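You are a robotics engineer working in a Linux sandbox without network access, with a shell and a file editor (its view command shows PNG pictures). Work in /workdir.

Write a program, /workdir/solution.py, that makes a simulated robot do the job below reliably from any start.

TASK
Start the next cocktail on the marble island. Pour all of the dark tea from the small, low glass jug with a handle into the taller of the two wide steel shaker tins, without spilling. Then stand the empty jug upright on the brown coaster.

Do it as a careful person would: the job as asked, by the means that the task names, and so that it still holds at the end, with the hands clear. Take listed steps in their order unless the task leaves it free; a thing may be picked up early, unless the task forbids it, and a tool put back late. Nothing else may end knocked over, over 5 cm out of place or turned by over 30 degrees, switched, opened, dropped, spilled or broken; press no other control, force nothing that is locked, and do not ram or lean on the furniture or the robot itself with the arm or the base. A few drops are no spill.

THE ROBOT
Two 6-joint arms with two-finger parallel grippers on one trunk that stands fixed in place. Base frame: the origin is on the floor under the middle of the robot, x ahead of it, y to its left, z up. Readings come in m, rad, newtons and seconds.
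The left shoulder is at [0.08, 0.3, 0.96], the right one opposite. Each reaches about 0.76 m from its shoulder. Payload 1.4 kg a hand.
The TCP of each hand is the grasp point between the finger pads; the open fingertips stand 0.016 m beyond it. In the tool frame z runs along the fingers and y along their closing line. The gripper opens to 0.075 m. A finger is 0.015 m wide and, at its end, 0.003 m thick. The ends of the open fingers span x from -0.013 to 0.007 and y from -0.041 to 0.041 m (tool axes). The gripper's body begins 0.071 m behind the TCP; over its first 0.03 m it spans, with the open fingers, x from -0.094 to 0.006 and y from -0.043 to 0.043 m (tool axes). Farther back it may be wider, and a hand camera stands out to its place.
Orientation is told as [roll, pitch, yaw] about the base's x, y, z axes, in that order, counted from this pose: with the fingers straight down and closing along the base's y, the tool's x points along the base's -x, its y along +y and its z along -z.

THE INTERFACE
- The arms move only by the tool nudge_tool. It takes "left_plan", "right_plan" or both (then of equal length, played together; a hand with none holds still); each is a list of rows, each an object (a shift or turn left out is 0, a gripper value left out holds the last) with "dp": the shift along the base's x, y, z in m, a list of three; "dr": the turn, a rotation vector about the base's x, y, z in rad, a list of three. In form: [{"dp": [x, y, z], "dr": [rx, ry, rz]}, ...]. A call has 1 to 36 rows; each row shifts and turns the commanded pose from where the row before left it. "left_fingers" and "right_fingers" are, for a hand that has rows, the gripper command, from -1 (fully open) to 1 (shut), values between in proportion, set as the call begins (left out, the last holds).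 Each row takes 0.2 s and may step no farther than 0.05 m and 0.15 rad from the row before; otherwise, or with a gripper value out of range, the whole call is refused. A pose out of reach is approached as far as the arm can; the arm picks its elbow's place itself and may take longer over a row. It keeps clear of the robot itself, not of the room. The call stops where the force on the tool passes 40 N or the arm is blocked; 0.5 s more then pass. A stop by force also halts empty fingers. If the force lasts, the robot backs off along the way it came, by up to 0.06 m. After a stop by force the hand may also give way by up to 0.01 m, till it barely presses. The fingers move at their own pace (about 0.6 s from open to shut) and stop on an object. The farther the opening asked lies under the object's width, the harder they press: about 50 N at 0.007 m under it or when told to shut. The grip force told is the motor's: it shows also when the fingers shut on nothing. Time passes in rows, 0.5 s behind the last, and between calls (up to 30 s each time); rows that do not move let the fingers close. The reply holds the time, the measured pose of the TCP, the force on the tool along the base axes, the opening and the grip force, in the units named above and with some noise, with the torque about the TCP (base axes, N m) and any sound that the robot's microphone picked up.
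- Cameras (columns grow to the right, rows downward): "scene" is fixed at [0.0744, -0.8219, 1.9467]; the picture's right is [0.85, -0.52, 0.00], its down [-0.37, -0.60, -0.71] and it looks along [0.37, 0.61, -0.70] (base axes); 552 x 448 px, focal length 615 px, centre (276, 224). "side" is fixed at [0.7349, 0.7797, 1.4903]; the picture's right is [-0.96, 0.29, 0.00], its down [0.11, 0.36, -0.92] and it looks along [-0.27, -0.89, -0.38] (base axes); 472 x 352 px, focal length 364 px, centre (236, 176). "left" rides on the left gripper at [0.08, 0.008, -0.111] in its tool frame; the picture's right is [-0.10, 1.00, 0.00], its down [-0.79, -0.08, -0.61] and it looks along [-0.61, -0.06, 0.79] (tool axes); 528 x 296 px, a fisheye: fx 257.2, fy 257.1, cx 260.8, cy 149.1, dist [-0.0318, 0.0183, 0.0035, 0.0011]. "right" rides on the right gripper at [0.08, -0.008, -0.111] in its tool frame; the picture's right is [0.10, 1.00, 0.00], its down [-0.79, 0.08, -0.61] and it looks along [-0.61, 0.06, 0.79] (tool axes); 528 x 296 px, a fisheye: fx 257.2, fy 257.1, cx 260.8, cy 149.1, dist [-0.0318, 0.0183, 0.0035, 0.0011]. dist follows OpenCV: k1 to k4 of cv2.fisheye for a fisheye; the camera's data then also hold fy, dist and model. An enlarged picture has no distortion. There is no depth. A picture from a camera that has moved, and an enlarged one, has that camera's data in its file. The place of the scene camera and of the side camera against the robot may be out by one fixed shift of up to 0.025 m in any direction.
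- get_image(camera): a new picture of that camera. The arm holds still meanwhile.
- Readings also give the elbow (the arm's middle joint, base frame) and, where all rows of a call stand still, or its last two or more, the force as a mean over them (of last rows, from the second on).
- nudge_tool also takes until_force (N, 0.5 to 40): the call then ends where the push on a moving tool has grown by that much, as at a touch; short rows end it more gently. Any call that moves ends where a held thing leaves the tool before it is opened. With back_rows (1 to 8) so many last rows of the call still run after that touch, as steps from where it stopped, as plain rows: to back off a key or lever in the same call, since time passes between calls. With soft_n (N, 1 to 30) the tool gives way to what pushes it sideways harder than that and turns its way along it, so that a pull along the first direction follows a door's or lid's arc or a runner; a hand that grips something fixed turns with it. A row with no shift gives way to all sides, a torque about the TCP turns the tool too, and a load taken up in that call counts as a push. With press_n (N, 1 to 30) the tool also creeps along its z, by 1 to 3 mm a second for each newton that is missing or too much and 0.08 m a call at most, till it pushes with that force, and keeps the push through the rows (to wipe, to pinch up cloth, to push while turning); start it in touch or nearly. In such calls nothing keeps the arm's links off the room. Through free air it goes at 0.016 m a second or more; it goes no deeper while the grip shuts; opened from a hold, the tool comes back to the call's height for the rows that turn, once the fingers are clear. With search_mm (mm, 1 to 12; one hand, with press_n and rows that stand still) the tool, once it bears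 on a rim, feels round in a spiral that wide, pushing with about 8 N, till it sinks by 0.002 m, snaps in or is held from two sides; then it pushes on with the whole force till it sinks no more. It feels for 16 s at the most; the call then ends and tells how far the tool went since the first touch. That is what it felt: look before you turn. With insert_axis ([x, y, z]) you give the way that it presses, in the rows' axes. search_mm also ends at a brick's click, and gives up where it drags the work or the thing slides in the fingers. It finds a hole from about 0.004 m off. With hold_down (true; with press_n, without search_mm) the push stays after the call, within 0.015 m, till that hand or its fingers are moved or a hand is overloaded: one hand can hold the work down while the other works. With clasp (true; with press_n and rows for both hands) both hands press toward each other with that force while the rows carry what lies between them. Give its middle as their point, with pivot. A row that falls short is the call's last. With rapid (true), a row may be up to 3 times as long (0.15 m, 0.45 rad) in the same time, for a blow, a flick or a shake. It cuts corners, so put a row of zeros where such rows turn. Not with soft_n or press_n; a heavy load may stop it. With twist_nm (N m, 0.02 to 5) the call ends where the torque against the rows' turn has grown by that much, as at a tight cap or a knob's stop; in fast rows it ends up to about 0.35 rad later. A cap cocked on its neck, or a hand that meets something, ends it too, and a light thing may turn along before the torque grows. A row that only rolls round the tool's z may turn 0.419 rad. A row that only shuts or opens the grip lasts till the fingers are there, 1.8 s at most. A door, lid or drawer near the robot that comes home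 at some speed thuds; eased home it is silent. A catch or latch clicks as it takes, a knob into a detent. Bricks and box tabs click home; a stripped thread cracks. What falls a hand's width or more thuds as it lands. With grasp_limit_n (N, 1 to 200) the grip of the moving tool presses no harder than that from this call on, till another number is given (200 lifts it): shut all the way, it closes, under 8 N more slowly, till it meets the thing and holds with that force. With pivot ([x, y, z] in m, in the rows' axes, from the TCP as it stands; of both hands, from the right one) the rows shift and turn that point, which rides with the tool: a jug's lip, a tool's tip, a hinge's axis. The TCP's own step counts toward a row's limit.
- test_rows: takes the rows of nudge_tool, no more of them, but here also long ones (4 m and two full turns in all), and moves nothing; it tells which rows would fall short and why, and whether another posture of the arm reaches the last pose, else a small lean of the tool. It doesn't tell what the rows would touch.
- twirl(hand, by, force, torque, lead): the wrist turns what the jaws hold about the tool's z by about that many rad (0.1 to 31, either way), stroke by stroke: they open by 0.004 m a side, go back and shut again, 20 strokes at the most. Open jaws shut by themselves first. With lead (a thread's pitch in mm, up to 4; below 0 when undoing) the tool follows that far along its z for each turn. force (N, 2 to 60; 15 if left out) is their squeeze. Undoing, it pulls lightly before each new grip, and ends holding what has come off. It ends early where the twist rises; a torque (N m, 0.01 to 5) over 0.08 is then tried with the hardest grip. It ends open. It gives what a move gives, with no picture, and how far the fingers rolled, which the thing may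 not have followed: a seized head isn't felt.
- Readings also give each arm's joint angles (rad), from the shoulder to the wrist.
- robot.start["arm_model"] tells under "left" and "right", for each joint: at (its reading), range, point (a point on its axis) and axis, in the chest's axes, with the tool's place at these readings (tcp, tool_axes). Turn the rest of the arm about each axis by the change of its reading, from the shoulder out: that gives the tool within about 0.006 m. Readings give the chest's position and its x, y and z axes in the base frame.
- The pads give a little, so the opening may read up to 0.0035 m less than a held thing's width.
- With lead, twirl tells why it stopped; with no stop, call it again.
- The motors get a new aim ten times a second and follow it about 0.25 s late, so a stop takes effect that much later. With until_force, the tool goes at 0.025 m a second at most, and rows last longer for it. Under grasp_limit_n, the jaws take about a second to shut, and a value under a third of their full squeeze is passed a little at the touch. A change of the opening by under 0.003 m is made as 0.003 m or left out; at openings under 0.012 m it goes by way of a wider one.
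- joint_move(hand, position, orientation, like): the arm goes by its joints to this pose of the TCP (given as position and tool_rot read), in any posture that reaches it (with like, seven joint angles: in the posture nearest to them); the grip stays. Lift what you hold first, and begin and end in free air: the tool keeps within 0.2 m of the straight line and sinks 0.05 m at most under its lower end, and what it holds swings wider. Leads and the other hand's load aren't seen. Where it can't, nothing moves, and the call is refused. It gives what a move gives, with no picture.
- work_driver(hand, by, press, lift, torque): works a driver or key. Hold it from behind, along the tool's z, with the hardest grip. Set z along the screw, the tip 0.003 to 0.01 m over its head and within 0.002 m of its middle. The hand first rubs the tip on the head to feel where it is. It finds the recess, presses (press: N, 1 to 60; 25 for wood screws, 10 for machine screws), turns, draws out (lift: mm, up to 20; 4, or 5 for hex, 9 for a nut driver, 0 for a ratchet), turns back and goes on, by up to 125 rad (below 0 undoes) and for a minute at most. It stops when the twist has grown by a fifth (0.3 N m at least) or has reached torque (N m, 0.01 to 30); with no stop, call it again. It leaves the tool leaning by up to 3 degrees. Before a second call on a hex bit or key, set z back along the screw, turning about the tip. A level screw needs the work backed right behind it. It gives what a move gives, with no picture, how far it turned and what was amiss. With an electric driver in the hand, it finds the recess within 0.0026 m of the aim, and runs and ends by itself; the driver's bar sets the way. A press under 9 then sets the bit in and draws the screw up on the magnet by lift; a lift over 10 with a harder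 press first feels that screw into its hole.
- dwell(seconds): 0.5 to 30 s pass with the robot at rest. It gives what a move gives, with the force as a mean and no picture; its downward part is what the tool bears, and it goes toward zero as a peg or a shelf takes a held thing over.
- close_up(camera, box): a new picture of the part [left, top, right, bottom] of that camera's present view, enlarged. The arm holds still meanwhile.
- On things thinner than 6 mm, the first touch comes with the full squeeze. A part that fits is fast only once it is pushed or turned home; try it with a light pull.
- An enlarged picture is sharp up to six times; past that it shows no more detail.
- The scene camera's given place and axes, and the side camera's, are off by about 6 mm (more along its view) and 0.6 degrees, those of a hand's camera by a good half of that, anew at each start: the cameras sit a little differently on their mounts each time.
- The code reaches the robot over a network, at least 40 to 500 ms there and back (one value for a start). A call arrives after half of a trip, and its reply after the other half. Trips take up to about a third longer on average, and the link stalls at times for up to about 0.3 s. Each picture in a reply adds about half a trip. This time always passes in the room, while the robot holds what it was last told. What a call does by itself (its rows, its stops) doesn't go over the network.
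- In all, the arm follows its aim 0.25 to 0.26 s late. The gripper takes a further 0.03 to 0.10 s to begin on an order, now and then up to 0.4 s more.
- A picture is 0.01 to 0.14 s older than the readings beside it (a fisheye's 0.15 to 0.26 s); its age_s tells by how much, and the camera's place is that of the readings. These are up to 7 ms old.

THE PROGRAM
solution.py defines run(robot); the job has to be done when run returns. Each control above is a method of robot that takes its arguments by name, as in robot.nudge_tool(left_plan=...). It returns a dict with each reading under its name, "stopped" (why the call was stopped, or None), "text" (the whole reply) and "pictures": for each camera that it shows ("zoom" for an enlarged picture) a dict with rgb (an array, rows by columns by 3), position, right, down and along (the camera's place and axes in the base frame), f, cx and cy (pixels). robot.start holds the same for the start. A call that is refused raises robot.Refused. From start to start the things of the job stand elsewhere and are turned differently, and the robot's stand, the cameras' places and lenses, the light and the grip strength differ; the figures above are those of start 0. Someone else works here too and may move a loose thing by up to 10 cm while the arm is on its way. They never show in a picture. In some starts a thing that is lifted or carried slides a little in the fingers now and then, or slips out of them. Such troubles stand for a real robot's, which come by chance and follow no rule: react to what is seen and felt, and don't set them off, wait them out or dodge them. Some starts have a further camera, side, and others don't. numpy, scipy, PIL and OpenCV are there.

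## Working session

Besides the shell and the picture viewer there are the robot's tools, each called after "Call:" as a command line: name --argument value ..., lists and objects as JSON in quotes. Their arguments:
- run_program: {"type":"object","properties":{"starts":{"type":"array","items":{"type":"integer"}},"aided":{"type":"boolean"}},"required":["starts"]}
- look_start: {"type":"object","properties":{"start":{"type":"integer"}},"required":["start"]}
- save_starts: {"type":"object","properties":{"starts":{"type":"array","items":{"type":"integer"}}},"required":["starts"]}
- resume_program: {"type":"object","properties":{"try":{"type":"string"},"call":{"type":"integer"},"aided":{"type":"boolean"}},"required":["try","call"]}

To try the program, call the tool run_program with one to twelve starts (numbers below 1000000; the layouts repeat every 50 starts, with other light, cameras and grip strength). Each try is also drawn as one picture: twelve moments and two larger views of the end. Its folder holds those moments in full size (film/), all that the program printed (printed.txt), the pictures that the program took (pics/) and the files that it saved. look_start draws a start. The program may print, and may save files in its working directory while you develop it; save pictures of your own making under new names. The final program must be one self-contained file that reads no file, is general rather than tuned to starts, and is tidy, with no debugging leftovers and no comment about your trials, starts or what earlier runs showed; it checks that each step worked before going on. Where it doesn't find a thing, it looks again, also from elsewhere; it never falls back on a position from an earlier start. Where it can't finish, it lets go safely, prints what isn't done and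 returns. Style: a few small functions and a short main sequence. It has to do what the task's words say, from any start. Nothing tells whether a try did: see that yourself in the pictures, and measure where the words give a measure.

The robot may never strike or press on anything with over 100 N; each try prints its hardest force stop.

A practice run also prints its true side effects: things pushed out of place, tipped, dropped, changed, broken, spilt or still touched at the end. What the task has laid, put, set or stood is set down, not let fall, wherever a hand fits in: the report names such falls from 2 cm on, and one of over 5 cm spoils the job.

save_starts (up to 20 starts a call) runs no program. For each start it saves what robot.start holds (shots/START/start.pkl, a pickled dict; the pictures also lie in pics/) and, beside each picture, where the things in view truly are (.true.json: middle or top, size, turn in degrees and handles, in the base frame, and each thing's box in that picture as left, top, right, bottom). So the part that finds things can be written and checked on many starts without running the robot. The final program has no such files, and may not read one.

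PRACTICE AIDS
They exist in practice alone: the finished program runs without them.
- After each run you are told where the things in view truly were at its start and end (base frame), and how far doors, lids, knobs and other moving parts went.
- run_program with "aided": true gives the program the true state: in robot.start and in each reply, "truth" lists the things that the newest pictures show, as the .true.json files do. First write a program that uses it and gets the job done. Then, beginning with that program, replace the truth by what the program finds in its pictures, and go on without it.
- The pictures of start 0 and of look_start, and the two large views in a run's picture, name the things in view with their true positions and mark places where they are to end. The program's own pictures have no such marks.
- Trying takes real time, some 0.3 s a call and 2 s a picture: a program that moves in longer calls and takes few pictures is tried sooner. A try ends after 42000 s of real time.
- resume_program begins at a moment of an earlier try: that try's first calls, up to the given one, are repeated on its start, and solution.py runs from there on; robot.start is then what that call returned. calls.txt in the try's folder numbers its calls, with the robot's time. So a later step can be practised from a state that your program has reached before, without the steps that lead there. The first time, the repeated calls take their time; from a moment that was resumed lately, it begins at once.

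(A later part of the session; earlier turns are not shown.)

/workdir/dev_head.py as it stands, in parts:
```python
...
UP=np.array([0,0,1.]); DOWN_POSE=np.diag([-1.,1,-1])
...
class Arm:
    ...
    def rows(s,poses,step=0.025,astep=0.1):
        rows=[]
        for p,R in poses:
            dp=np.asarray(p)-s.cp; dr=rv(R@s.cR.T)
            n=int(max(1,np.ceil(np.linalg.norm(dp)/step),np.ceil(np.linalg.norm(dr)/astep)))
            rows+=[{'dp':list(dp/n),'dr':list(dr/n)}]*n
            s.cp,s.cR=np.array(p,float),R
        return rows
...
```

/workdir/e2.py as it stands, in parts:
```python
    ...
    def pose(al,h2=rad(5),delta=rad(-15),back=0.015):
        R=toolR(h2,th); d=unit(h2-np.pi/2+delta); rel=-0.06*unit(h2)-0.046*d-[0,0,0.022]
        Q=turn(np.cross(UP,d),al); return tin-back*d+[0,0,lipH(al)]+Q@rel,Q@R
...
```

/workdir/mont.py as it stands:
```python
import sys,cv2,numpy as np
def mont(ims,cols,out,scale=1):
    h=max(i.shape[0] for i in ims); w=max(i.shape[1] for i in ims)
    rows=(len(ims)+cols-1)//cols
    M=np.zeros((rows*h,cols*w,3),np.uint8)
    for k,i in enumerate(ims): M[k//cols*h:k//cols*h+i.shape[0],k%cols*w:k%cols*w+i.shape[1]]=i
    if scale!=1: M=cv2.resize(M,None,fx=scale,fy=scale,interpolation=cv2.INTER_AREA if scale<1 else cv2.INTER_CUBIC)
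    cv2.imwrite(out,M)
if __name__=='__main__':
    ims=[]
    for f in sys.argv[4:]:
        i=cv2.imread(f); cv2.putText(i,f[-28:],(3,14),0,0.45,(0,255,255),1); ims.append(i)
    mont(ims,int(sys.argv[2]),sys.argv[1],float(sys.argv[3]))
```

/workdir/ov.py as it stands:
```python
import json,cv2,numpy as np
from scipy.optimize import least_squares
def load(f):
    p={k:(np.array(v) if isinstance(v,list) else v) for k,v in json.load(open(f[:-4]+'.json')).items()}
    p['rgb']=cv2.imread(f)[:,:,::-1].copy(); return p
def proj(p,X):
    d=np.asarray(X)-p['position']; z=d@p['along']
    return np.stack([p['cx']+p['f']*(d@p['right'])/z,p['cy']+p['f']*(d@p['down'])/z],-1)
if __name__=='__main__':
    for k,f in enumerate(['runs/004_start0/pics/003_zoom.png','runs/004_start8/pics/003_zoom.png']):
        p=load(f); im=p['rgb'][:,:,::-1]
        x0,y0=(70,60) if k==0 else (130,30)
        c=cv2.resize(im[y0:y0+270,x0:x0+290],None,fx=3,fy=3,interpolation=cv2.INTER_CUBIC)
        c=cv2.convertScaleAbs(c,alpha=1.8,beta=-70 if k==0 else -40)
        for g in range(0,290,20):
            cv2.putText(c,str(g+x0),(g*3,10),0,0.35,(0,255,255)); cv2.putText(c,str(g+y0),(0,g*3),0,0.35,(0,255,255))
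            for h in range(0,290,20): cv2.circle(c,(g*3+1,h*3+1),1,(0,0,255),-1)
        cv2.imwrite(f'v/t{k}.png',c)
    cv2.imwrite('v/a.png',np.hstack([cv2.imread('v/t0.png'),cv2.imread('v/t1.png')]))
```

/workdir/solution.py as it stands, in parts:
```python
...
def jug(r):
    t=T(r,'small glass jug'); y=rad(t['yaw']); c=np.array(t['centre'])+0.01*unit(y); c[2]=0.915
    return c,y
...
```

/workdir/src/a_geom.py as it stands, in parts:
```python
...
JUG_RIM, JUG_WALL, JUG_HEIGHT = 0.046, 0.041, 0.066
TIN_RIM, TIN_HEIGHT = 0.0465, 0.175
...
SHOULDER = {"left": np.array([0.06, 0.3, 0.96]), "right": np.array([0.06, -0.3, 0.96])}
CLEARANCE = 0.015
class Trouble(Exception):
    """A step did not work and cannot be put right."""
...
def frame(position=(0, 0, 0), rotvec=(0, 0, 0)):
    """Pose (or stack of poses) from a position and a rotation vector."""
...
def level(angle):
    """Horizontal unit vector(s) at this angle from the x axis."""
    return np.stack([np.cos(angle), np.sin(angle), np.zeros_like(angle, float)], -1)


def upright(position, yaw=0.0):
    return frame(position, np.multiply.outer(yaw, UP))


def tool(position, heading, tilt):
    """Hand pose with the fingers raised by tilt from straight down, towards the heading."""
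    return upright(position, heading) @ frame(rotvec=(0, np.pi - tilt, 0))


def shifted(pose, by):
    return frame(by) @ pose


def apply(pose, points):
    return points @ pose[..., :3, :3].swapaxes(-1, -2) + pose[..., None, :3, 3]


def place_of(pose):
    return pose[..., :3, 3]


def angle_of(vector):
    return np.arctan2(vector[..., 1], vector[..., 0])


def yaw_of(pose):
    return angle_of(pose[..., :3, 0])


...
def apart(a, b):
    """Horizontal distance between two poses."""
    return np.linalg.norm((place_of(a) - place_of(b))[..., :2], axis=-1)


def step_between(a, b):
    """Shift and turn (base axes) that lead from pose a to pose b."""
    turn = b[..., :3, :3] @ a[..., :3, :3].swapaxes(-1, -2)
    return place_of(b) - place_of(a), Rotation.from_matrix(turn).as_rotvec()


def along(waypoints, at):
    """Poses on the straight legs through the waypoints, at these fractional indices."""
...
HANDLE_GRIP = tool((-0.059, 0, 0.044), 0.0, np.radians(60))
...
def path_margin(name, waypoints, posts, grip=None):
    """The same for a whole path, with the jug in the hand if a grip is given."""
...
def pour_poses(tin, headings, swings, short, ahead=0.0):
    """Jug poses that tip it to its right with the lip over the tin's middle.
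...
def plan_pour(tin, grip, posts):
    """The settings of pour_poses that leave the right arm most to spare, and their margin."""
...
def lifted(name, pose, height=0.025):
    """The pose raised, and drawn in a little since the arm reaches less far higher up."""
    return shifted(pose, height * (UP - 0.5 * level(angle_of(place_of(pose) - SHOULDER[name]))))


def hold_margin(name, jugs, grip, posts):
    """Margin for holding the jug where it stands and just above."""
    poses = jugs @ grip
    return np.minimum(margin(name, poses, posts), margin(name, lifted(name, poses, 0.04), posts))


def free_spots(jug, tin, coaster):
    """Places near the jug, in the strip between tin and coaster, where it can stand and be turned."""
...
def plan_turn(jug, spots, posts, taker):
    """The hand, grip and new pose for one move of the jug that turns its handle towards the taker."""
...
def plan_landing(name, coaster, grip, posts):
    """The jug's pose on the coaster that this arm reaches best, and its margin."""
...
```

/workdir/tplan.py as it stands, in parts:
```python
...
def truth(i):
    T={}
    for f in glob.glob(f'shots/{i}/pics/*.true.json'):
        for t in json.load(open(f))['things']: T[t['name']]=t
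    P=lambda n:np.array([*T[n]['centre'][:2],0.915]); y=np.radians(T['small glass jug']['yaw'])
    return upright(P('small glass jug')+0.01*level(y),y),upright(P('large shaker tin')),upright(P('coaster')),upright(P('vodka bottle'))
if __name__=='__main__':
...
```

```bash
cd /workdir; cat > src/b_fit.py <<'E'


# ---------------------------------------------------------------- fitting outlines to pictures

def project(picture, points):
    """Columns and rows at which points appear."""
    relative = (points - picture["position"]) @ np.array([picture["right"], picture["down"], picture["along"]]).T
    x, y, z = np.moveaxis(relative, -1, 0)
    if "dist" in picture:
        radius = np.hypot(x, y) + 1e-9
        angle = np.arctan2(radius, z)
        scale = angle * np.polyval([*picture["dist"][::-1], 1], angle ** 2) / radius
    else:
        scale = 1 / np.maximum(z, 1e-3)
    return (picture["cx"] - 0.5 + picture["f"] * x * scale,
            picture["cy"] - 0.5 + picture.get("fy", picture["f"]) * y * scale)


def sample(image, columns, rows):
    return cv2.remap(image, columns.astype(np.float32), rows.astype(np.float32), cv2.INTER_LINEAR)


def blurred(image, sigma):
    return cv2.GaussianBlur(image, (0, 0), sigma)


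def edge_field(picture, sigma):
    """Direction of edges and thin lines as a doubled-angle vector, whatever their contrast."""
    image = blurred(picture["rgb"].astype(np.float32), 0.7)
    dx, dy = cv2.Sobel(image, -1, 1, 0, scale=1 / 8), cv2.Sobel(image, -1, 0, 1, scale=1 / 8)
    xx, yy, xy = (dx * dx).sum(-1), (dy * dy).sum(-1), (dx * dy).sum(-1)
    energy = xx + yy
    weight = 1 / (energy + 0.5 * blurred(energy, 2.0) + 4 * np.percentile(energy, 25) + 0.5)
    return blurred(np.dstack([(yy - xx) * weight, -2 * xy * weight]), sigma)


def curve(points):
    """Points along a line, each with the line's direction."""
    direction = np.gradient(points, axis=-2)
    return np.concatenate([points, direction / np.linalg.norm(direction, axis=-1, keepdims=True)], -1)


def ring(radius, height, eye, arc=np.pi, count=48):
    """A level circle as seen from the eyes, or its arc on their side."""
    angles = angle_of(eye)[:, None] + np.linspace(-arc, arc, count)
    return curve(radius * level(angles) + height * UP)


def flanks(profile, eye, count=14):
    """The two silhouette lines of a turned body with this profile (radii, heights)."""
    heights = np.linspace(profile[1][0], profile[1][-1], count)
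    radii = np.interp(heights, profile[1], profile[0])
    reach = radii + np.gradient(radii, heights) * (eye[:, 2:] - heights)
    opening = np.arccos(np.clip(reach / np.hypot(eye[:, :1], eye[:, 1:2]), -1, 1))
    return np.concatenate([curve(radii[:, None] * level(angle_of(eye)[:, None] + side * opening) + np.outer(heights, UP))
                           for side in (1, -1)], 1)


def jug_outline(eye):
    return np.concatenate([ring(JUG_RIM - 0.0005, JUG_HEIGHT, eye), ring(JUG_WALL - 0.001, 0.001, eye, 1.2, 28),
                           flanks(((JUG_WALL, JUG_WALL), (0.006, 0.054)), eye)], 1)


def handle_outline(eye):
    sweep = np.linspace(-1.75, 1.9, 22)
    middle = curve(np.stack([-0.05 - 0.018 * np.cos(sweep) - 0.003 * np.sin(sweep), 0 * sweep, 0.034 + 0.021 * np.sin(sweep)], -1))
    across = np.cross(middle[:, 3:], eye[:, None] - middle[:, :3])
    across *= 0.0028 / np.linalg.norm(across, axis=-1, keepdims=True)
    return np.concatenate([middle + side * np.concatenate([across, 0 * across], -1) for side in (1, -1)], 1)


def whole_jug_outline(eye):
    return np.concatenate([jug_outline(eye), handle_outline(eye)], 1)


def tin_outline(eye):
    return np.concatenate([ring(TIN_RIM, TIN_HEIGHT, eye, 1.5, 30), ring(TIN_RIM, TIN_HEIGHT, -eye, 1.5, 16),
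                           flanks(((0.032, 0.038, 0.043, TIN_RIM), (0.015, 0.06, 0.12, 0.172)), eye, 20)], 1)


def coaster_outline(eye):
    return np.concatenate([ring(COASTER_RADIUS, COASTER_HEIGHT, -eye, 1.45, 24), ring(COASTER_RADIUS, 0.0, eye, 1.45, 24)], 1)


def agreement(picture, field, outline, poses):
    """How well the outline at each pose lies on the picture's edges: about 0 by chance, 1 at best."""
    eye = ((picture["position"] - place_of(poses))[:, None] @ poses[:, :3, :3])[:, 0]
    lines = outline(eye)
    u, v = project(picture, apply(poses, lines[..., :3]))
    u2, v2 = project(picture, apply(poses, lines[..., :3] + 0.001 * lines[..., 3:]))
    du, dv = u2 - u, v2 - v
    seen = sample(field, u, v)
    return ((seen[..., 0] * (du * du - dv * dv) + seen[..., 1] * 2 * du * dv) / (du * du + dv * dv + 1e-12)).mean(-1)


def fit(picture, outline, guess, spread):
    """The pose near the guess that fits best, and its agreement.

    spread gives the expected errors: three shifts and three turns, in the base axes.
    """
    random = np.random.default_rng(0)
    spread = np.asarray(spread, float)
    pixels = picture["f"] / np.linalg.norm(place_of(guess) - picture["position"])

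    def pose_at(offsets):
        poses = frame(rotvec=offsets[:, 3:] * spread[3:]) @ guess
        poses[:, :3, 3] = place_of(guess) + offsets[:, :3] * spread[:3]
        return poses

    offsets = random.normal(size=(3000, 6))
    for sigma in np.geomspace(np.clip(0.15 * spread[:3].max() * pixels, 1.0, 4.0), 0.8, 5):
        field = edge_field(picture, sigma)
        for _ in range(3):
            score = agreement(picture, field, outline, pose_at(offsets))
            order = np.argsort(0.004 * (offsets ** 2).sum(1) / sigma - score)[:40]
            best, quality = offsets[order], score[order[0]]
            parents, a, b = best[random.integers(40, size=(3, 400))]
            offsets = np.concatenate([best, parents + 0.5 * (a - b) + 0.02 * random.normal(size=(400, 6))])
    return pose_at(best[:1])[0], quality
E
cat > dv.py <<'E'
import glob,json,pickle,time,sys
for _f in sorted(glob.glob('src/[a-c]_*.py')): exec(open(_f).read())
from ov import load
from mont import mont
np.set_printoptions(precision=3,suppress=True,linewidth=200)
def draw(im,p,outline,pose,col=(0,255,0),k=1):
    eye=((p['position']-place_of(pose))@pose[:3,:3])[None]
    u,v=project(p,apply(pose,outline(eye)[0,:,:3]))
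    for a,b in zip(u,v):
        if abs(a)<1e4 and abs(b)<1e4: cv2.circle(im,(int(((a+.5)*k-.5)*16),int(((b+.5)*k-.5)*16)),14,col,-1,cv2.LINE_AA,4)
def bgr(p,k=1): return cv2.resize(p['rgb'][:,:,::-1],None,fx=k,fy=k,interpolation=cv2.INTER_CUBIC)
E
cat > t1.py <<'E'
from dv import *
jug=upright(np.array([0.638,-0.047,0.915])+0.01*level(np.radians(21.)),np.radians(21.)); tin=upright([0.662,-0.213,0.915]); co=upright([0.591,0.174,0.915])
ims=[]
for f in ['003_zoom','006_right','009_right','020_right','023_right','030_right']:
    p=load(f'runs/006_start0/pics/{f}.png'); im=bgr(p,1.5)
    for name,o,g in (('jug',whole_jug_outline,jug),('tin',tin_outline,tin),('co',coaster_outline,co)):
        if name!='tin' and f>'015' or (name!='jug' and 'zoom' in f): continue
        t0=time.time(); T,q=fit(p,o,g,[0.012,0.012,0.012,0.05,0.05,0.1]); draw(im,p,o,T,k=1.5)
        s,r=step_between(g,T); print(f,name,round(q,2),(s*1000).round(),np.degrees(r).round(1),round(time.time()-t0,1))
    ims.append(im)
mont(ims,2,'v/a.png')
E
python3 t1.py
```

```text
003_zoom jug 0.38 [ 12.   9. -17.] [ 2.5 -2.3 -0.2] 0.3
006_right jug 0.31 [ 21.  10. -13.] [ 3.7 -0.2 -0.8] 0.3
006_right tin 0.33 [-2.  3. 10.] [-0.5  0.2  0.5] 0.2
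006_right co 0.69 [ 2.  5. -7.] [0.4 2.3 0.1] 0.1
009_right jug 0.21 [ 8. -4. -4.] [-2.1  1.2 -1.9] 0.3
009_right tin 0.32 [27. -6. 10.] [2.  6.3 0.3] 0.2
009_right co 0.69 [ 7.  4. -4.] [ 0.9  2.1 -0. ] 0.1
020_right tin 0.39 [ 23. -11.  -7.] [-1.8  7.9 -1.5] 0.2
023_right tin 0.45 [27.  1. -8.] [ 1.4  4.8 -0.2] 0.2
030_right tin 0.42 [ 35.  -4. -13.] [0.9 1.6 0.7] 0.2
```

View /workdir/v/a.png

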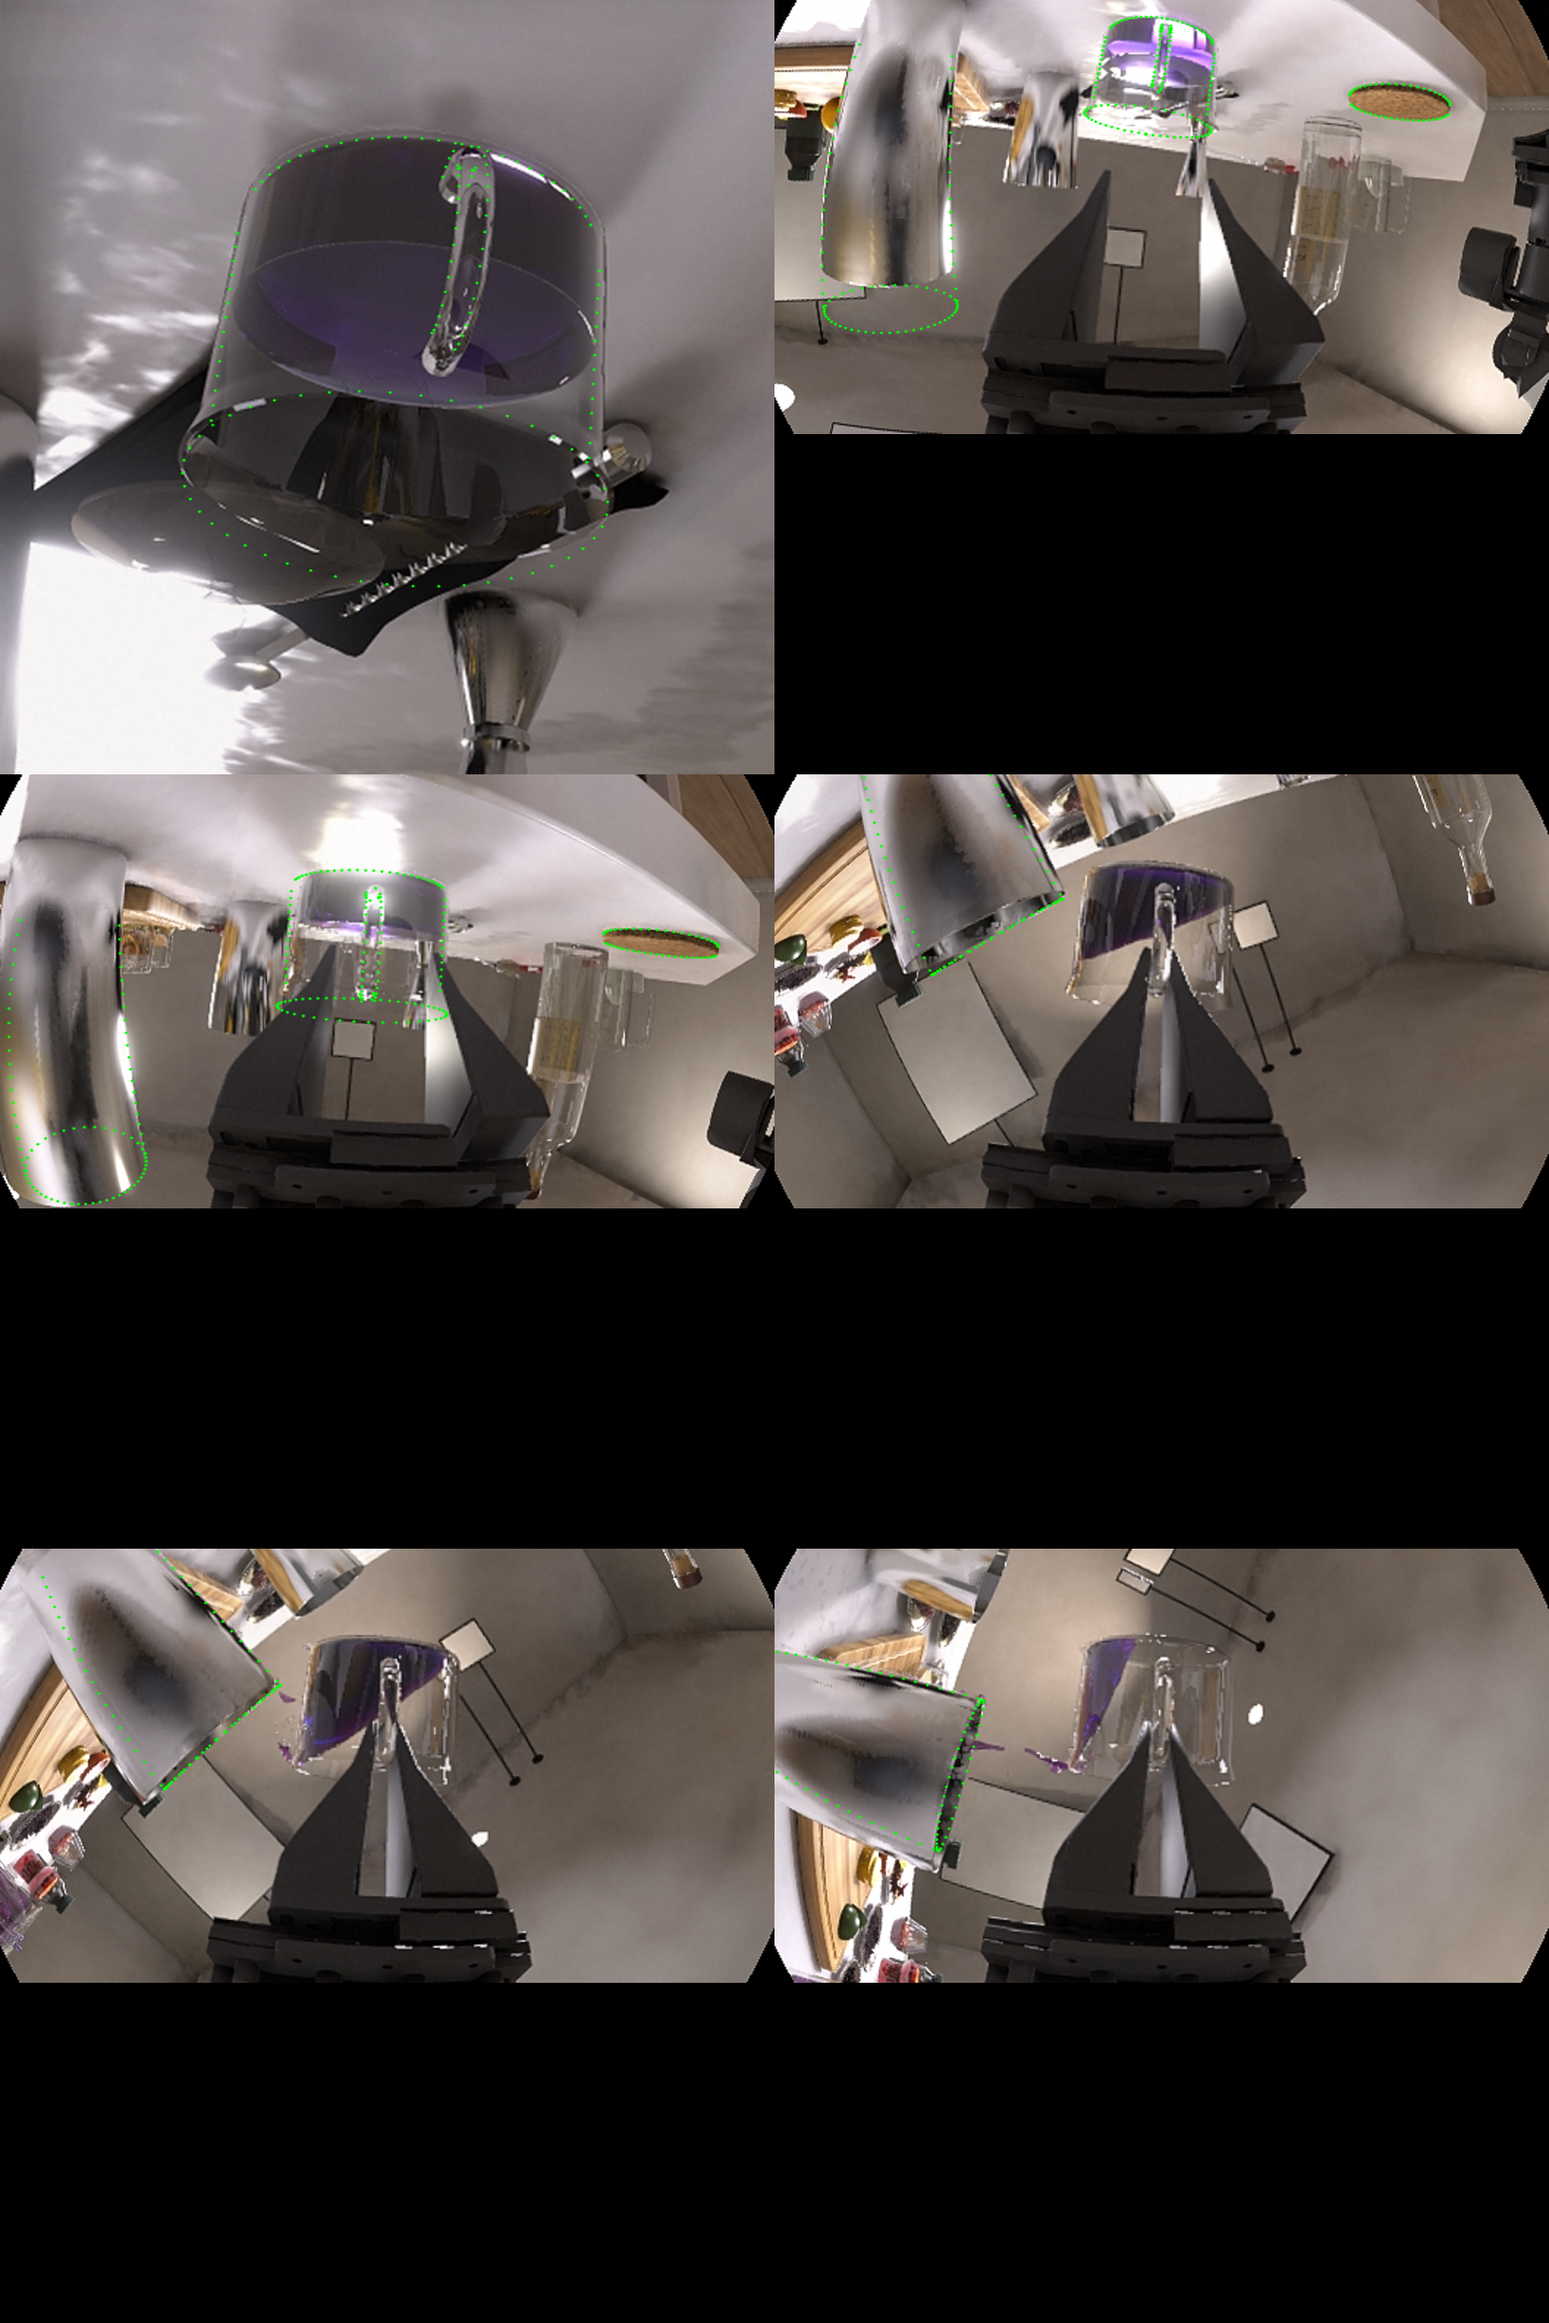

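```bash
cd /workdir; cat > src/d_hand.py <<'E'


# ---------------------------------------------------------------- moving

class Hand:
    """One arm: its last readings, and smooth moves through waypoints."""

    def __init__(self, robot, name):
        self.robot, self.name = robot, name
        self.rest = tool((0.25, SHOULDER[name][1], 1.02), 0.0, np.radians(25))
        self.grip = None
        self.read(robot.start)
        self.aim = self.pose

    def read(self, reply):
        turn = Rotation.from_euler("xyz", reply[f"{self.name}_tool_rot"]).as_rotvec()
        self.pose = frame(reply[f"{self.name}_position"], turn) @ tool((0, 0, 0), 0.0, 0.0)
        self.gap = reply[f"{self.name}_finger_gap"]

    def send(self, rows, **options):
        reply = self.robot.nudge_tool(**{f"{self.name}_plan": rows}, **options)
        self.read(reply)
        if reply["stopped"] or "out of reach" in reply["text"]:
            self.aim = self.pose
            return False
        return True

    def move(self, *waypoints, speed=0.15, turn_speed=0.6, correct=1.0):
        """Ease through the waypoints; correct is how much of the arm's present lag is made up."""
        waypoints = np.array([along([self.aim, self.pose], np.array([correct]))[0], *waypoints])
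        shift, turn = (np.linalg.norm(step, axis=1) for step in step_between(waypoints[:-1], waypoints[1:]))
        clock = np.cumsum([0, *np.maximum(shift / speed, turn / turn_speed) + 1e-6])
        pieces = int(np.ceil(clock[-1] / 5.8))
        count = int(np.ceil(1.1 * clock[-1] / pieces / 0.2)) + 2
        pace = np.minimum(np.minimum(np.arange(count), np.arange(count)[::-1]) + 1, 3.0)
        part = np.cumsum([0, *pace]) / pace.sum()
        for piece in range(pieces):
            poses = along(waypoints, np.interp((piece + part) / pieces * clock[-1], clock, np.arange(len(clock))))
            self.aim = poses[-1]
            if not self.send([{"dp": dp.tolist(), "dr": dr.tolist()} for dp, dr in zip(*step_between(poses[:-1], poses[1:]))]):
                return False
        return True

    def settle(self, goal, tolerance=0.003, speed=0.05):
        """Move to the goal, and again while the soft joints leave the hand beside it."""
        self.move(goal, speed=speed)
        for _ in range(2):
            if np.linalg.norm(place_of(goal) - place_of(self.pose)) > tolerance:
                self.move(goal, speed=speed, correct=0.7)

    def open_to(self, gap):
        self.send([{}] * 5, grasp_limit_n=60, **{f"{self.name}_fingers": 1 - 2 * gap / 0.075})

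    def travel(self, goal, posts, speed=0.15):
        """Go to the goal by the shortest of a few routes that keeps clear of the posts."""
        def drawn_in(pose, by):
            return shifted(pose, -by * level(angle_of(place_of(pose) - SHOULDER[self.name])))

        routes = [[goal]] + [[drawn_in(self.pose, first), drawn_in(goal, last), goal]
                             for first, last in sorted(product((0, 0.05, 0.1, 0.17), repeat=2), key=sum)]
        margins = [path_margin(self.name, [self.pose, *route], posts, self.grip) for route in routes]
        best = np.argmax(np.minimum(margins, 0.01) - 1e-4 * np.arange(len(routes)))
        if margins[best] < -CLEARANCE:
            raise Trouble(f"the {self.name} arm has no clear way")
        self.move(*routes[best], speed=speed)
        if np.linalg.norm(place_of(goal) - place_of(self.pose)) > 0.04:
            raise Trouble(f"the {self.name} arm did not get where it was sent")
E
cat > aided_main.py <<'E'

import pickle
LOG=[]
def zoom_on(robot,camera,picture,point,size):
    u,v=project(picture,point); h=picture['f']*size/np.linalg.norm(point-picture['position']); H,W=picture['rgb'].shape[:2]
    box=[int(np.clip(u-h,0,W-20)),int(np.clip(v-h*0.8,0,H-20)),int(np.clip(u+h,20,W)),int(np.clip(v+h*0.8,20,H))]
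    return robot.close_up(camera=camera,box=box)
TR={}
def note(r):
    for t in r['truth']: TR[t['name']]=t
def things():
    P=lambda n:np.array([*TR[n]['centre'][:2],0.915]); y=np.radians(TR['small glass jug']['yaw'])
    return upright(P('small glass jug')+0.01*level(y),y),upright(P('large shaker tin')),upright(P('coaster')),upright(P('vodka bottle'))
def posts_now():
    _,tin,_,bo=things(); return [(*place_of(tin)[:2],TIN_RIM,1.09),(*place_of(bo)[:2],0.04,1.24)]
def snap(robot,camera,tag,point=None,size=0.08,hand=None):
    r=robot.get_image(camera=camera); note(r); p=r['pictures'][camera]
    z=[zoom_on(robot,camera,p,pt,size)['pictures']['zoom'] for pt in ([] if point is None else point)]
    LOG.append(dict(tag=tag,camera=camera,pic=p,zoom=z,truth=dict(TR),pose=hand and hand.pose,grip=hand and hand.grip,gap=hand and hand.gap))
    t=TR['small glass jug']; s=f"{tag}: jug {t['centre']} yaw {t['yaw']} tilt {t['tilt']} z {t['foot_top_z'][0]}"
    if hand is not None and hand.grip is not None:
        c=apply(hand.pose@np.linalg.inv(hand.grip),np.array([[-0.01,0,0.0335]]))[0]; s+=f" true-read {((t['centre']-c)*1000).round()} gap {hand.gap}"
    print(s)
def back(pose,by,up=0):
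    return shifted(pose,up*UP-by*level(angle_of(pose[:3,2])))
def take(robot,hand,grip):
    jug=things()[0]; posts=posts_now()+[(*place_of(jug)[:2],JUG_RIM,0.982)]
    hand.open_to(0.034)
    g=jug@grip
    first=back(g,0.10,0.03)@frame(rotvec=(0,np.radians(10),0))
    hand.travel(first,posts)
    mid=lambda:[place_of(things()[0])+0.033*UP]
    kind='H' if grip is HANDLE_GRIP else 'W'
    snap(robot,hand.name,'first'+kind,mid(),hand=hand)
    if apart(things()[0],jug)>0.02: print('JUG MOVED'); hand.travel(hand.rest,posts_now()); return False
    if grip is HANDLE_GRIP:
        hand.settle(back(g,0.035,0.005),0.006); snap(robot,hand.name,'nearH',mid(),hand=hand)
    else:
        hand.move(back(g,0.06,0.035)); hand.settle(back(g,0,0.035),0.006); snap(robot,hand.name,'nearW',mid(),hand=hand)
    hand.settle(g); snap(robot,hand.name,'at'+kind,mid(),hand=hand)
    hand.open_to(0); hand.grip=np.linalg.inv(jug)@hand.pose
    snap(robot,hand.name,'shut'+kind,hand=hand)
    hand.move(lifted(hand.name,hand.pose,0.035),speed=0.05)
    snap(robot,hand.name,'lift'+kind,mid(),hand=hand)
    return True
def put(robot,hand,jug,handle):
    g=jug@hand.grip
    hand.travel(lifted(hand.name,g),posts_now(),speed=0.08)
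    hand.settle(shifted(g,0.012*UP),0.004)
    snap(robot,hand.name,'over',[place_of(jug)+0.03*UP],hand=hand)
    aim=hand.pose
    for k in range(7):
        aim=shifted(aim,-0.006*UP); hand.move(aim,speed=0.03,correct=float(k==0))
        lag=hand.pose[2,3]-aim[2,3]; print('  down',round(1000*(hand.pose[2,3]-g[2,3])),'lag',round(lag*1000))
        if lag>0.009: break
    snap(robot,hand.name,'down',hand=hand)
    hand.open_to(0.034); hand.grip=None
    hand.move(*([back(hand.pose,0.06,0.02)] if handle else [back(hand.pose,0,0.04),back(hand.pose,0.09,0.05)]),speed=0.06)
    snap(robot,hand.name,'off',hand=hand)
    hand.travel(hand.rest,posts_now())
def survey(robot,tag):
    jug,tin,co,_=things()
    snap(robot,'scene',tag,[place_of(jug)+0.03*UP]+([place_of(tin)+0.175*UP,place_of(co)] if tag=='survey' else []),0.1)
    if 'side' in robot.start['pictures']: snap(robot,'side',tag,[place_of(jug)+0.03*UP],0.1)
def job(robot):
    note(robot.start); H={n:Hand(robot,n) for n in SHOULDER}; right=H['right']
    for h in H.values(): h.move(h.rest)
    survey(robot,'survey')
    for k in range(6):
        jug,tin,co,_=things()
        if hold_margin('right',jug,HANDLE_GRIP,posts_now())>0.004:
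            if take(robot,right,HANDLE_GRIP): break
            continue
        n,g,goal=plan_turn(jug,free_spots(jug,tin,co),posts_now(),'right'); print('turn',n,place_of(goal),np.degrees(yaw_of(goal)))
        if take(robot,H[n],g): put(robot,H[n],goal,g is HANDLE_GRIP); survey(robot,'turned')
    start=jug; tin=things()[1]
    opt,m=plan_pour(tin,right.grip,posts_now()); P=pour_poses(tin,*opt)@right.grip
    beside=shifted(P[0],0.09*level(yaw_of(P[0]@np.linalg.inv(right.grip))+np.radians(115)))
    right.travel(beside,posts_now(),speed=0.08)
    inhand=lambda:place_of(right.pose@np.linalg.inv(right.grip))+0.03*UP
    snap(robot,'right','beside',[place_of(tin)+0.165*UP,inhand()],hand=right)
    tin=things()[1]; opt,m=plan_pour(tin,right.grip,posts_now()); print('pour',opt,m); P=pour_poses(tin,*opt,ahead=AHEAD)@right.grip
    right.move(P[0],P[1],speed=0.06,turn_speed=0.3); right.settle(P[2],0.005)
    snap(robot,'right','ready',[place_of(tin)+0.165*UP,inhand()],hand=right)
    c=apply(right.pose@np.linalg.inv(right.grip),np.array([[-0.01,0,0.0335]]))[0]
    P=shifted(P,c-TR['small glass jug']['centre']); right.settle(P[2],0.005)
    for a,b in ((3,10),(10,13)):
        print('  ok',right.move(*P[a:b],turn_speed=0.22,correct=0.5),(1000*(place_of(right.pose)-place_of(P[b-1]))).round())
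        snap(robot,'right',f'pour{b}',hand=right)
    robot.dwell(seconds=3); snap(robot,'right','drained',[inhand()],hand=right)
    print('  ok',right.move(*P[11::-1],turn_speed=0.5,correct=0.0)); right.travel(beside,posts_now())
    hand=right; land,m=plan_landing('right',things()[2],right.grip,posts_now())
    if m<0:
        s=place_of(start); spot=upright(s,0.0); put(robot,right,spot,True); survey(robot,'empty'); hand=H['left']; take(robot,hand,HANDLE_GRIP)
        land,m=plan_landing('left',things()[2],hand.grip,posts_now())
    look=back(land@hand.grip,0.06,0.06)
    hand.travel(look,posts_now()); snap(robot,hand.name,'coaster',[place_of(things()[2])],hand=hand)
    land,m=plan_landing(hand.name,things()[2],hand.grip,posts_now())
    put(robot,hand,land,True); survey(robot,'end')
AHEAD=0.0
def run(robot):
    try: job(robot)
    except Trouble as e: print('TROUBLE',e)
    finally: pickle.dump(LOG,open('log.pkl','wb'))
E
cat src/a_geom.py src/b_fit.py src/d_hand.py aided_main.py > solution.py
```

```text
(no output)
```

Call:
run_program --starts '[0,8]' --aided true

```text
start 0: the program ran to its end; ended at 92 s after 65 calls; force stops 0; side effects: none; picture: runs/008_start0/film.png
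truly, at the start (base frame, m): small glass jug middle [0.638, -0.047, 0.948], turned 21.0 degrees; large shaker tin middle [0.662, -0.213, 1.003], turned -32.0 degrees; coaster middle [0.591, 0.174, 0.918], turned 6.0 degrees; vodka bottle middle [0.73, 0.243, 1.067], turned 82.0 degrees; tall cocktail glass middle [0.7, -0.523, 0.994], turned 90.0 degrees; ice cube middle [0.685, -0.517, 1.054], turned 71.0 degrees; ice cube middle [0.715, -0.514, 1.055], turned -56.0 degrees
truly, at the end (base frame, m): small glass jug middle [0.585, 0.171, 0.954], turned 45.0 degrees; large shaker tin middle [0.662, -0.213, 1.003], turned -32.0 degrees; coaster middle [0.592, 0.175, 0.918], turned 6.0 degrees
truly, parts that move: island barware drawer slides from 0 (shut) to 400 (open) mm: 0 at the start, 0 to 0 on the way, 0 at the end
survey: jug [0.638, -0.047, 0.948] yaw 21.0 tilt 0 z 0.915
survey: jug [0.638, -0.047, 0.948] yaw 21.0 tilt 0 z 0.915
firstH: jug [0.638, -0.047, 0.948] yaw 21.0 tilt 0 z 0.915
nearH: jug [0.638, -0.047, 0.948] yaw 21.0 tilt 0 z 0.915
atH: jug [0.638, -0.047, 0.948] yaw 21.0 tilt 0 z 0.915
shutH: jug [0.636, -0.044, 0.949] yaw 21.0 tilt 2 z 0.914 true-read [-2.  3.  0.] gap 0.0067
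liftH: jug [0.615, -0.054, 0.951] yaw 21.0 tilt 4 z 0.913 true-read [-2.  3. -2.] gap 0.0067
beside: jug [0.607, -0.092, 1.142] yaw 9.0 tilt 5 z 1.102 true-read [-4.  2. -2.] gap 0.0067
pour ((np.float64(0.1435245816488889), np.float64(-0.4673406565491264)), (np.float64(-0.3490658503988659), np.float64(-0.08726646259971647)), 0.0) 0.007227709295595245
ready: jug [0.664, -0.157, 1.146] yaw 2.0 tilt 18 z 1.099 true-read [-3.  5. -4.] gap 0.0067
  ok True [ 7. -1. 14.]
pour10: jug [0.674, -0.178, 1.181] yaw -22.0 tilt 86 z 1.124 true-read [-3. 12.  6.] gap 0.0065
  ok True [ 6. -0. 14.]
pour13: jug [0.659, -0.201, 1.198] yaw -30.0 tilt 117 z 1.133 true-read [-5. 11. 13.] gap 0.0065
drained: jug [0.659, -0.201, 1.197] yaw -30.0 tilt 117 z 1.132 true-read [-5. 11. 12.] gap 0.0065
  ok True
coaster: jug [0.532, 0.121, 1.003] yaw 40.0 tilt 17 z 0.952 true-read [ -6.  -3. -13.] gap 0.0065
over: jug [0.581, 0.169, 0.964] yaw 41.0 tilt 15 z 0.915 true-read [ -6.  -2. -14.] gap 0.0065
  down 21 lag 5
  down 20 lag 9
down: jug [0.584, 0.173, 0.963] yaw 41.0 tilt 13 z 0.915 true-read [ -6.  -1. -14.] gap 0.0065
off: jug [0.585, 0.171, 0.954] yaw 45.0 tilt 0 z 0.921
end: jug [0.585, 0.171, 0.954] yaw 45.0 tilt 0 z 0.921
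end: jug [0.585, 0.171, 0.954] yaw 45.0 tilt 0 z 0.921

start 8: the program ran to its end; ended at 128 s after 92 calls; force stops 0; side effects: none; picture: runs/008_start8/film.png
truly, at the start (base frame, m): small glass jug middle [0.588, 0.004, 0.948], turned 90.0 degrees; large shaker tin middle [0.555, -0.134, 1.003], turned 56.0 degrees; coaster middle [0.473, 0.192, 0.918], turned 129.0 degrees; vodka bottle middle [0.63, 0.293, 1.067], turned 82.0 degrees; tall cocktail glass middle [0.6, -0.473, 0.994], turned 90.0 degrees; ice cube middle [0.585, -0.467, 1.054], turned 71.0 degrees; ice cube middle [0.615, -0.464, 1.055], turned -56.0 degrees; tall cocktail glass middle [0.596, -0.572, 0.994], turned 90.0 degrees
truly, at the end (base frame, m): small glass jug middle [0.469, 0.194, 0.954], turned 52.0 degrees; large shaker tin middle [0.555, -0.134, 1.003], turned 56.0 degrees; coaster middle [0.473, 0.192, 0.918], turned 129.0 degrees; ice cube middle [0.585, -0.467, 1.054], turned 71.0 degrees; vodka bottle middle [0.63, 0.293, 1.067], turned 82.0 degrees; tall cocktail glass middle [0.6, -0.473, 0.994], turned 90.0 degrees; ice cube middle [0.615, -0.464, 1.055], turned -56.0 degrees; wooden cork stopper middle [0.63, 0.293, 1.219], turned 82.0 degrees; tall cocktail glass middle [0.596, -0.572, 0.994], turned 90.0 degrees
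truly, parts that move: island barware drawer slides from 0 (shut) to 400 (open) mm: 0 at the start, 0 to 0 on the way, 0 at the end
survey: jug [0.588, 0.004, 0.948] yaw 90.0 tilt 0 z 0.915
survey: jug [0.588, 0.004, 0.948] yaw 90.0 tilt 0 z 0.915
turn left [0.53133333 0.034      0.915     ] 36.0
firstW: jug [0.588, 0.004, 0.948] yaw 90.0 tilt 0 z 0.915
nearW: jug [0.588, 0.004, 0.948] yaw 90.0 tilt 0 z 0.915
atW: jug [0.588, 0.004, 0.948] yaw 90.0 tilt 0 z 0.915
shutW: jug [0.59, 0.001, 0.951] yaw 89.0 tilt 3 z 0.913 true-read [ 2. -3.  2.] gap 0.0065
liftW: jug [0.573, 0.008, 0.956] yaw 89.0 tilt 12 z 0.908 true-read [ 1. -8. -4.] gap 0.0054
over: jug [0.512, 0.021, 0.957] yaw 34.0 tilt 13 z 0.908 true-read [-10.  -8.  -2.] gap 0.0051
  down 10 lag 5
  down 9 lag 9
down: jug [0.518, 0.017, 0.956] yaw 34.0 tilt 12 z 0.91 true-read [-9. -8. -2.] gap 0.0051
off: jug [0.512, 0.016, 0.948] yaw 31.0 tilt 0 z 0.915
turned: jug [0.512, 0.016, 0.948] yaw 31.0 tilt 0 z 0.915
turned: jug [0.512, 0.016, 0.948] yaw 31.0 tilt 0 z 0.915
firstH: jug [0.512, 0.016, 0.948] yaw 31.0 tilt 0 z 0.915
nearH: jug [0.512, 0.016, 0.948] yaw 31.0 tilt 0 z 0.915
atH: jug [0.512, 0.016, 0.948] yaw 31.0 tilt 0 z 0.915
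shutH: jug [0.509, 0.022, 0.95] yaw 33.0 tilt 3 z 0.913 true-read [-3.  6.  1.] gap 0.0067
liftH: jug [0.488, 0.006, 0.951] yaw 33.0 tilt 4 z 0.912 true-read [-3.  4. -1.] gap 0.0067
beside: jug [0.526, 0.002, 1.15] yaw 2.0 tilt 4 z 1.112 true-read [-4.  5. -2.] gap 0.0067
pour ((np.float64(-0.02549821744484959), np.float64(-0.287297605243999)), (np.float64(-0.3490658503988659), np.float64(-0.08726646259971647)), 0.0) 0.008858353868082883
ready: jug [0.56, -0.076, 1.15] yaw -4.0 tilt 19 z 1.098 true-read [-6.  8.  1.] gap 0.0067
  ok True [ 5.  1. 24.]
pour10: jug [0.56, -0.103, 1.19] yaw -26.0 tilt 91 z 1.132 true-read [-8.  9.  9.] gap 0.0065
  ok True [ 5.  1. 13.]
pour13: jug [0.549, -0.129, 1.192] yaw -28.0 tilt 120 z 1.13 true-read [-9.  6. 13.] gap 0.0065
drained: jug [0.549, -0.129, 1.192] yaw -27.0 tilt 120 z 1.129 true-read [-9.  6. 13.] gap 0.0065
  ok True
coaster: jug [0.426, 0.141, 1.014] yaw 50.0 tilt 2 z 0.979 true-read [-2.  6. -1.] gap 0.0065
over: jug [0.464, 0.191, 0.964] yaw 51.0 tilt 3 z 0.928 true-read [-2.  6. -2.] gap 0.0065
  down 11 lag 6
  down 9 lag 9
down: jug [0.466, 0.194, 0.963] yaw 51.0 tilt 4 z 0.925 true-read [-3.  5. -1.] gap 0.0065
off: jug [0.469, 0.194, 0.954] yaw 52.0 tilt 0 z 0.921
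end: jug [0.469, 0.194, 0.954] yaw 52.0 tilt 0 z 0.921
end: jug [0.469, 0.194, 0.954] yaw 52.0 tilt 0 z 0.921
```

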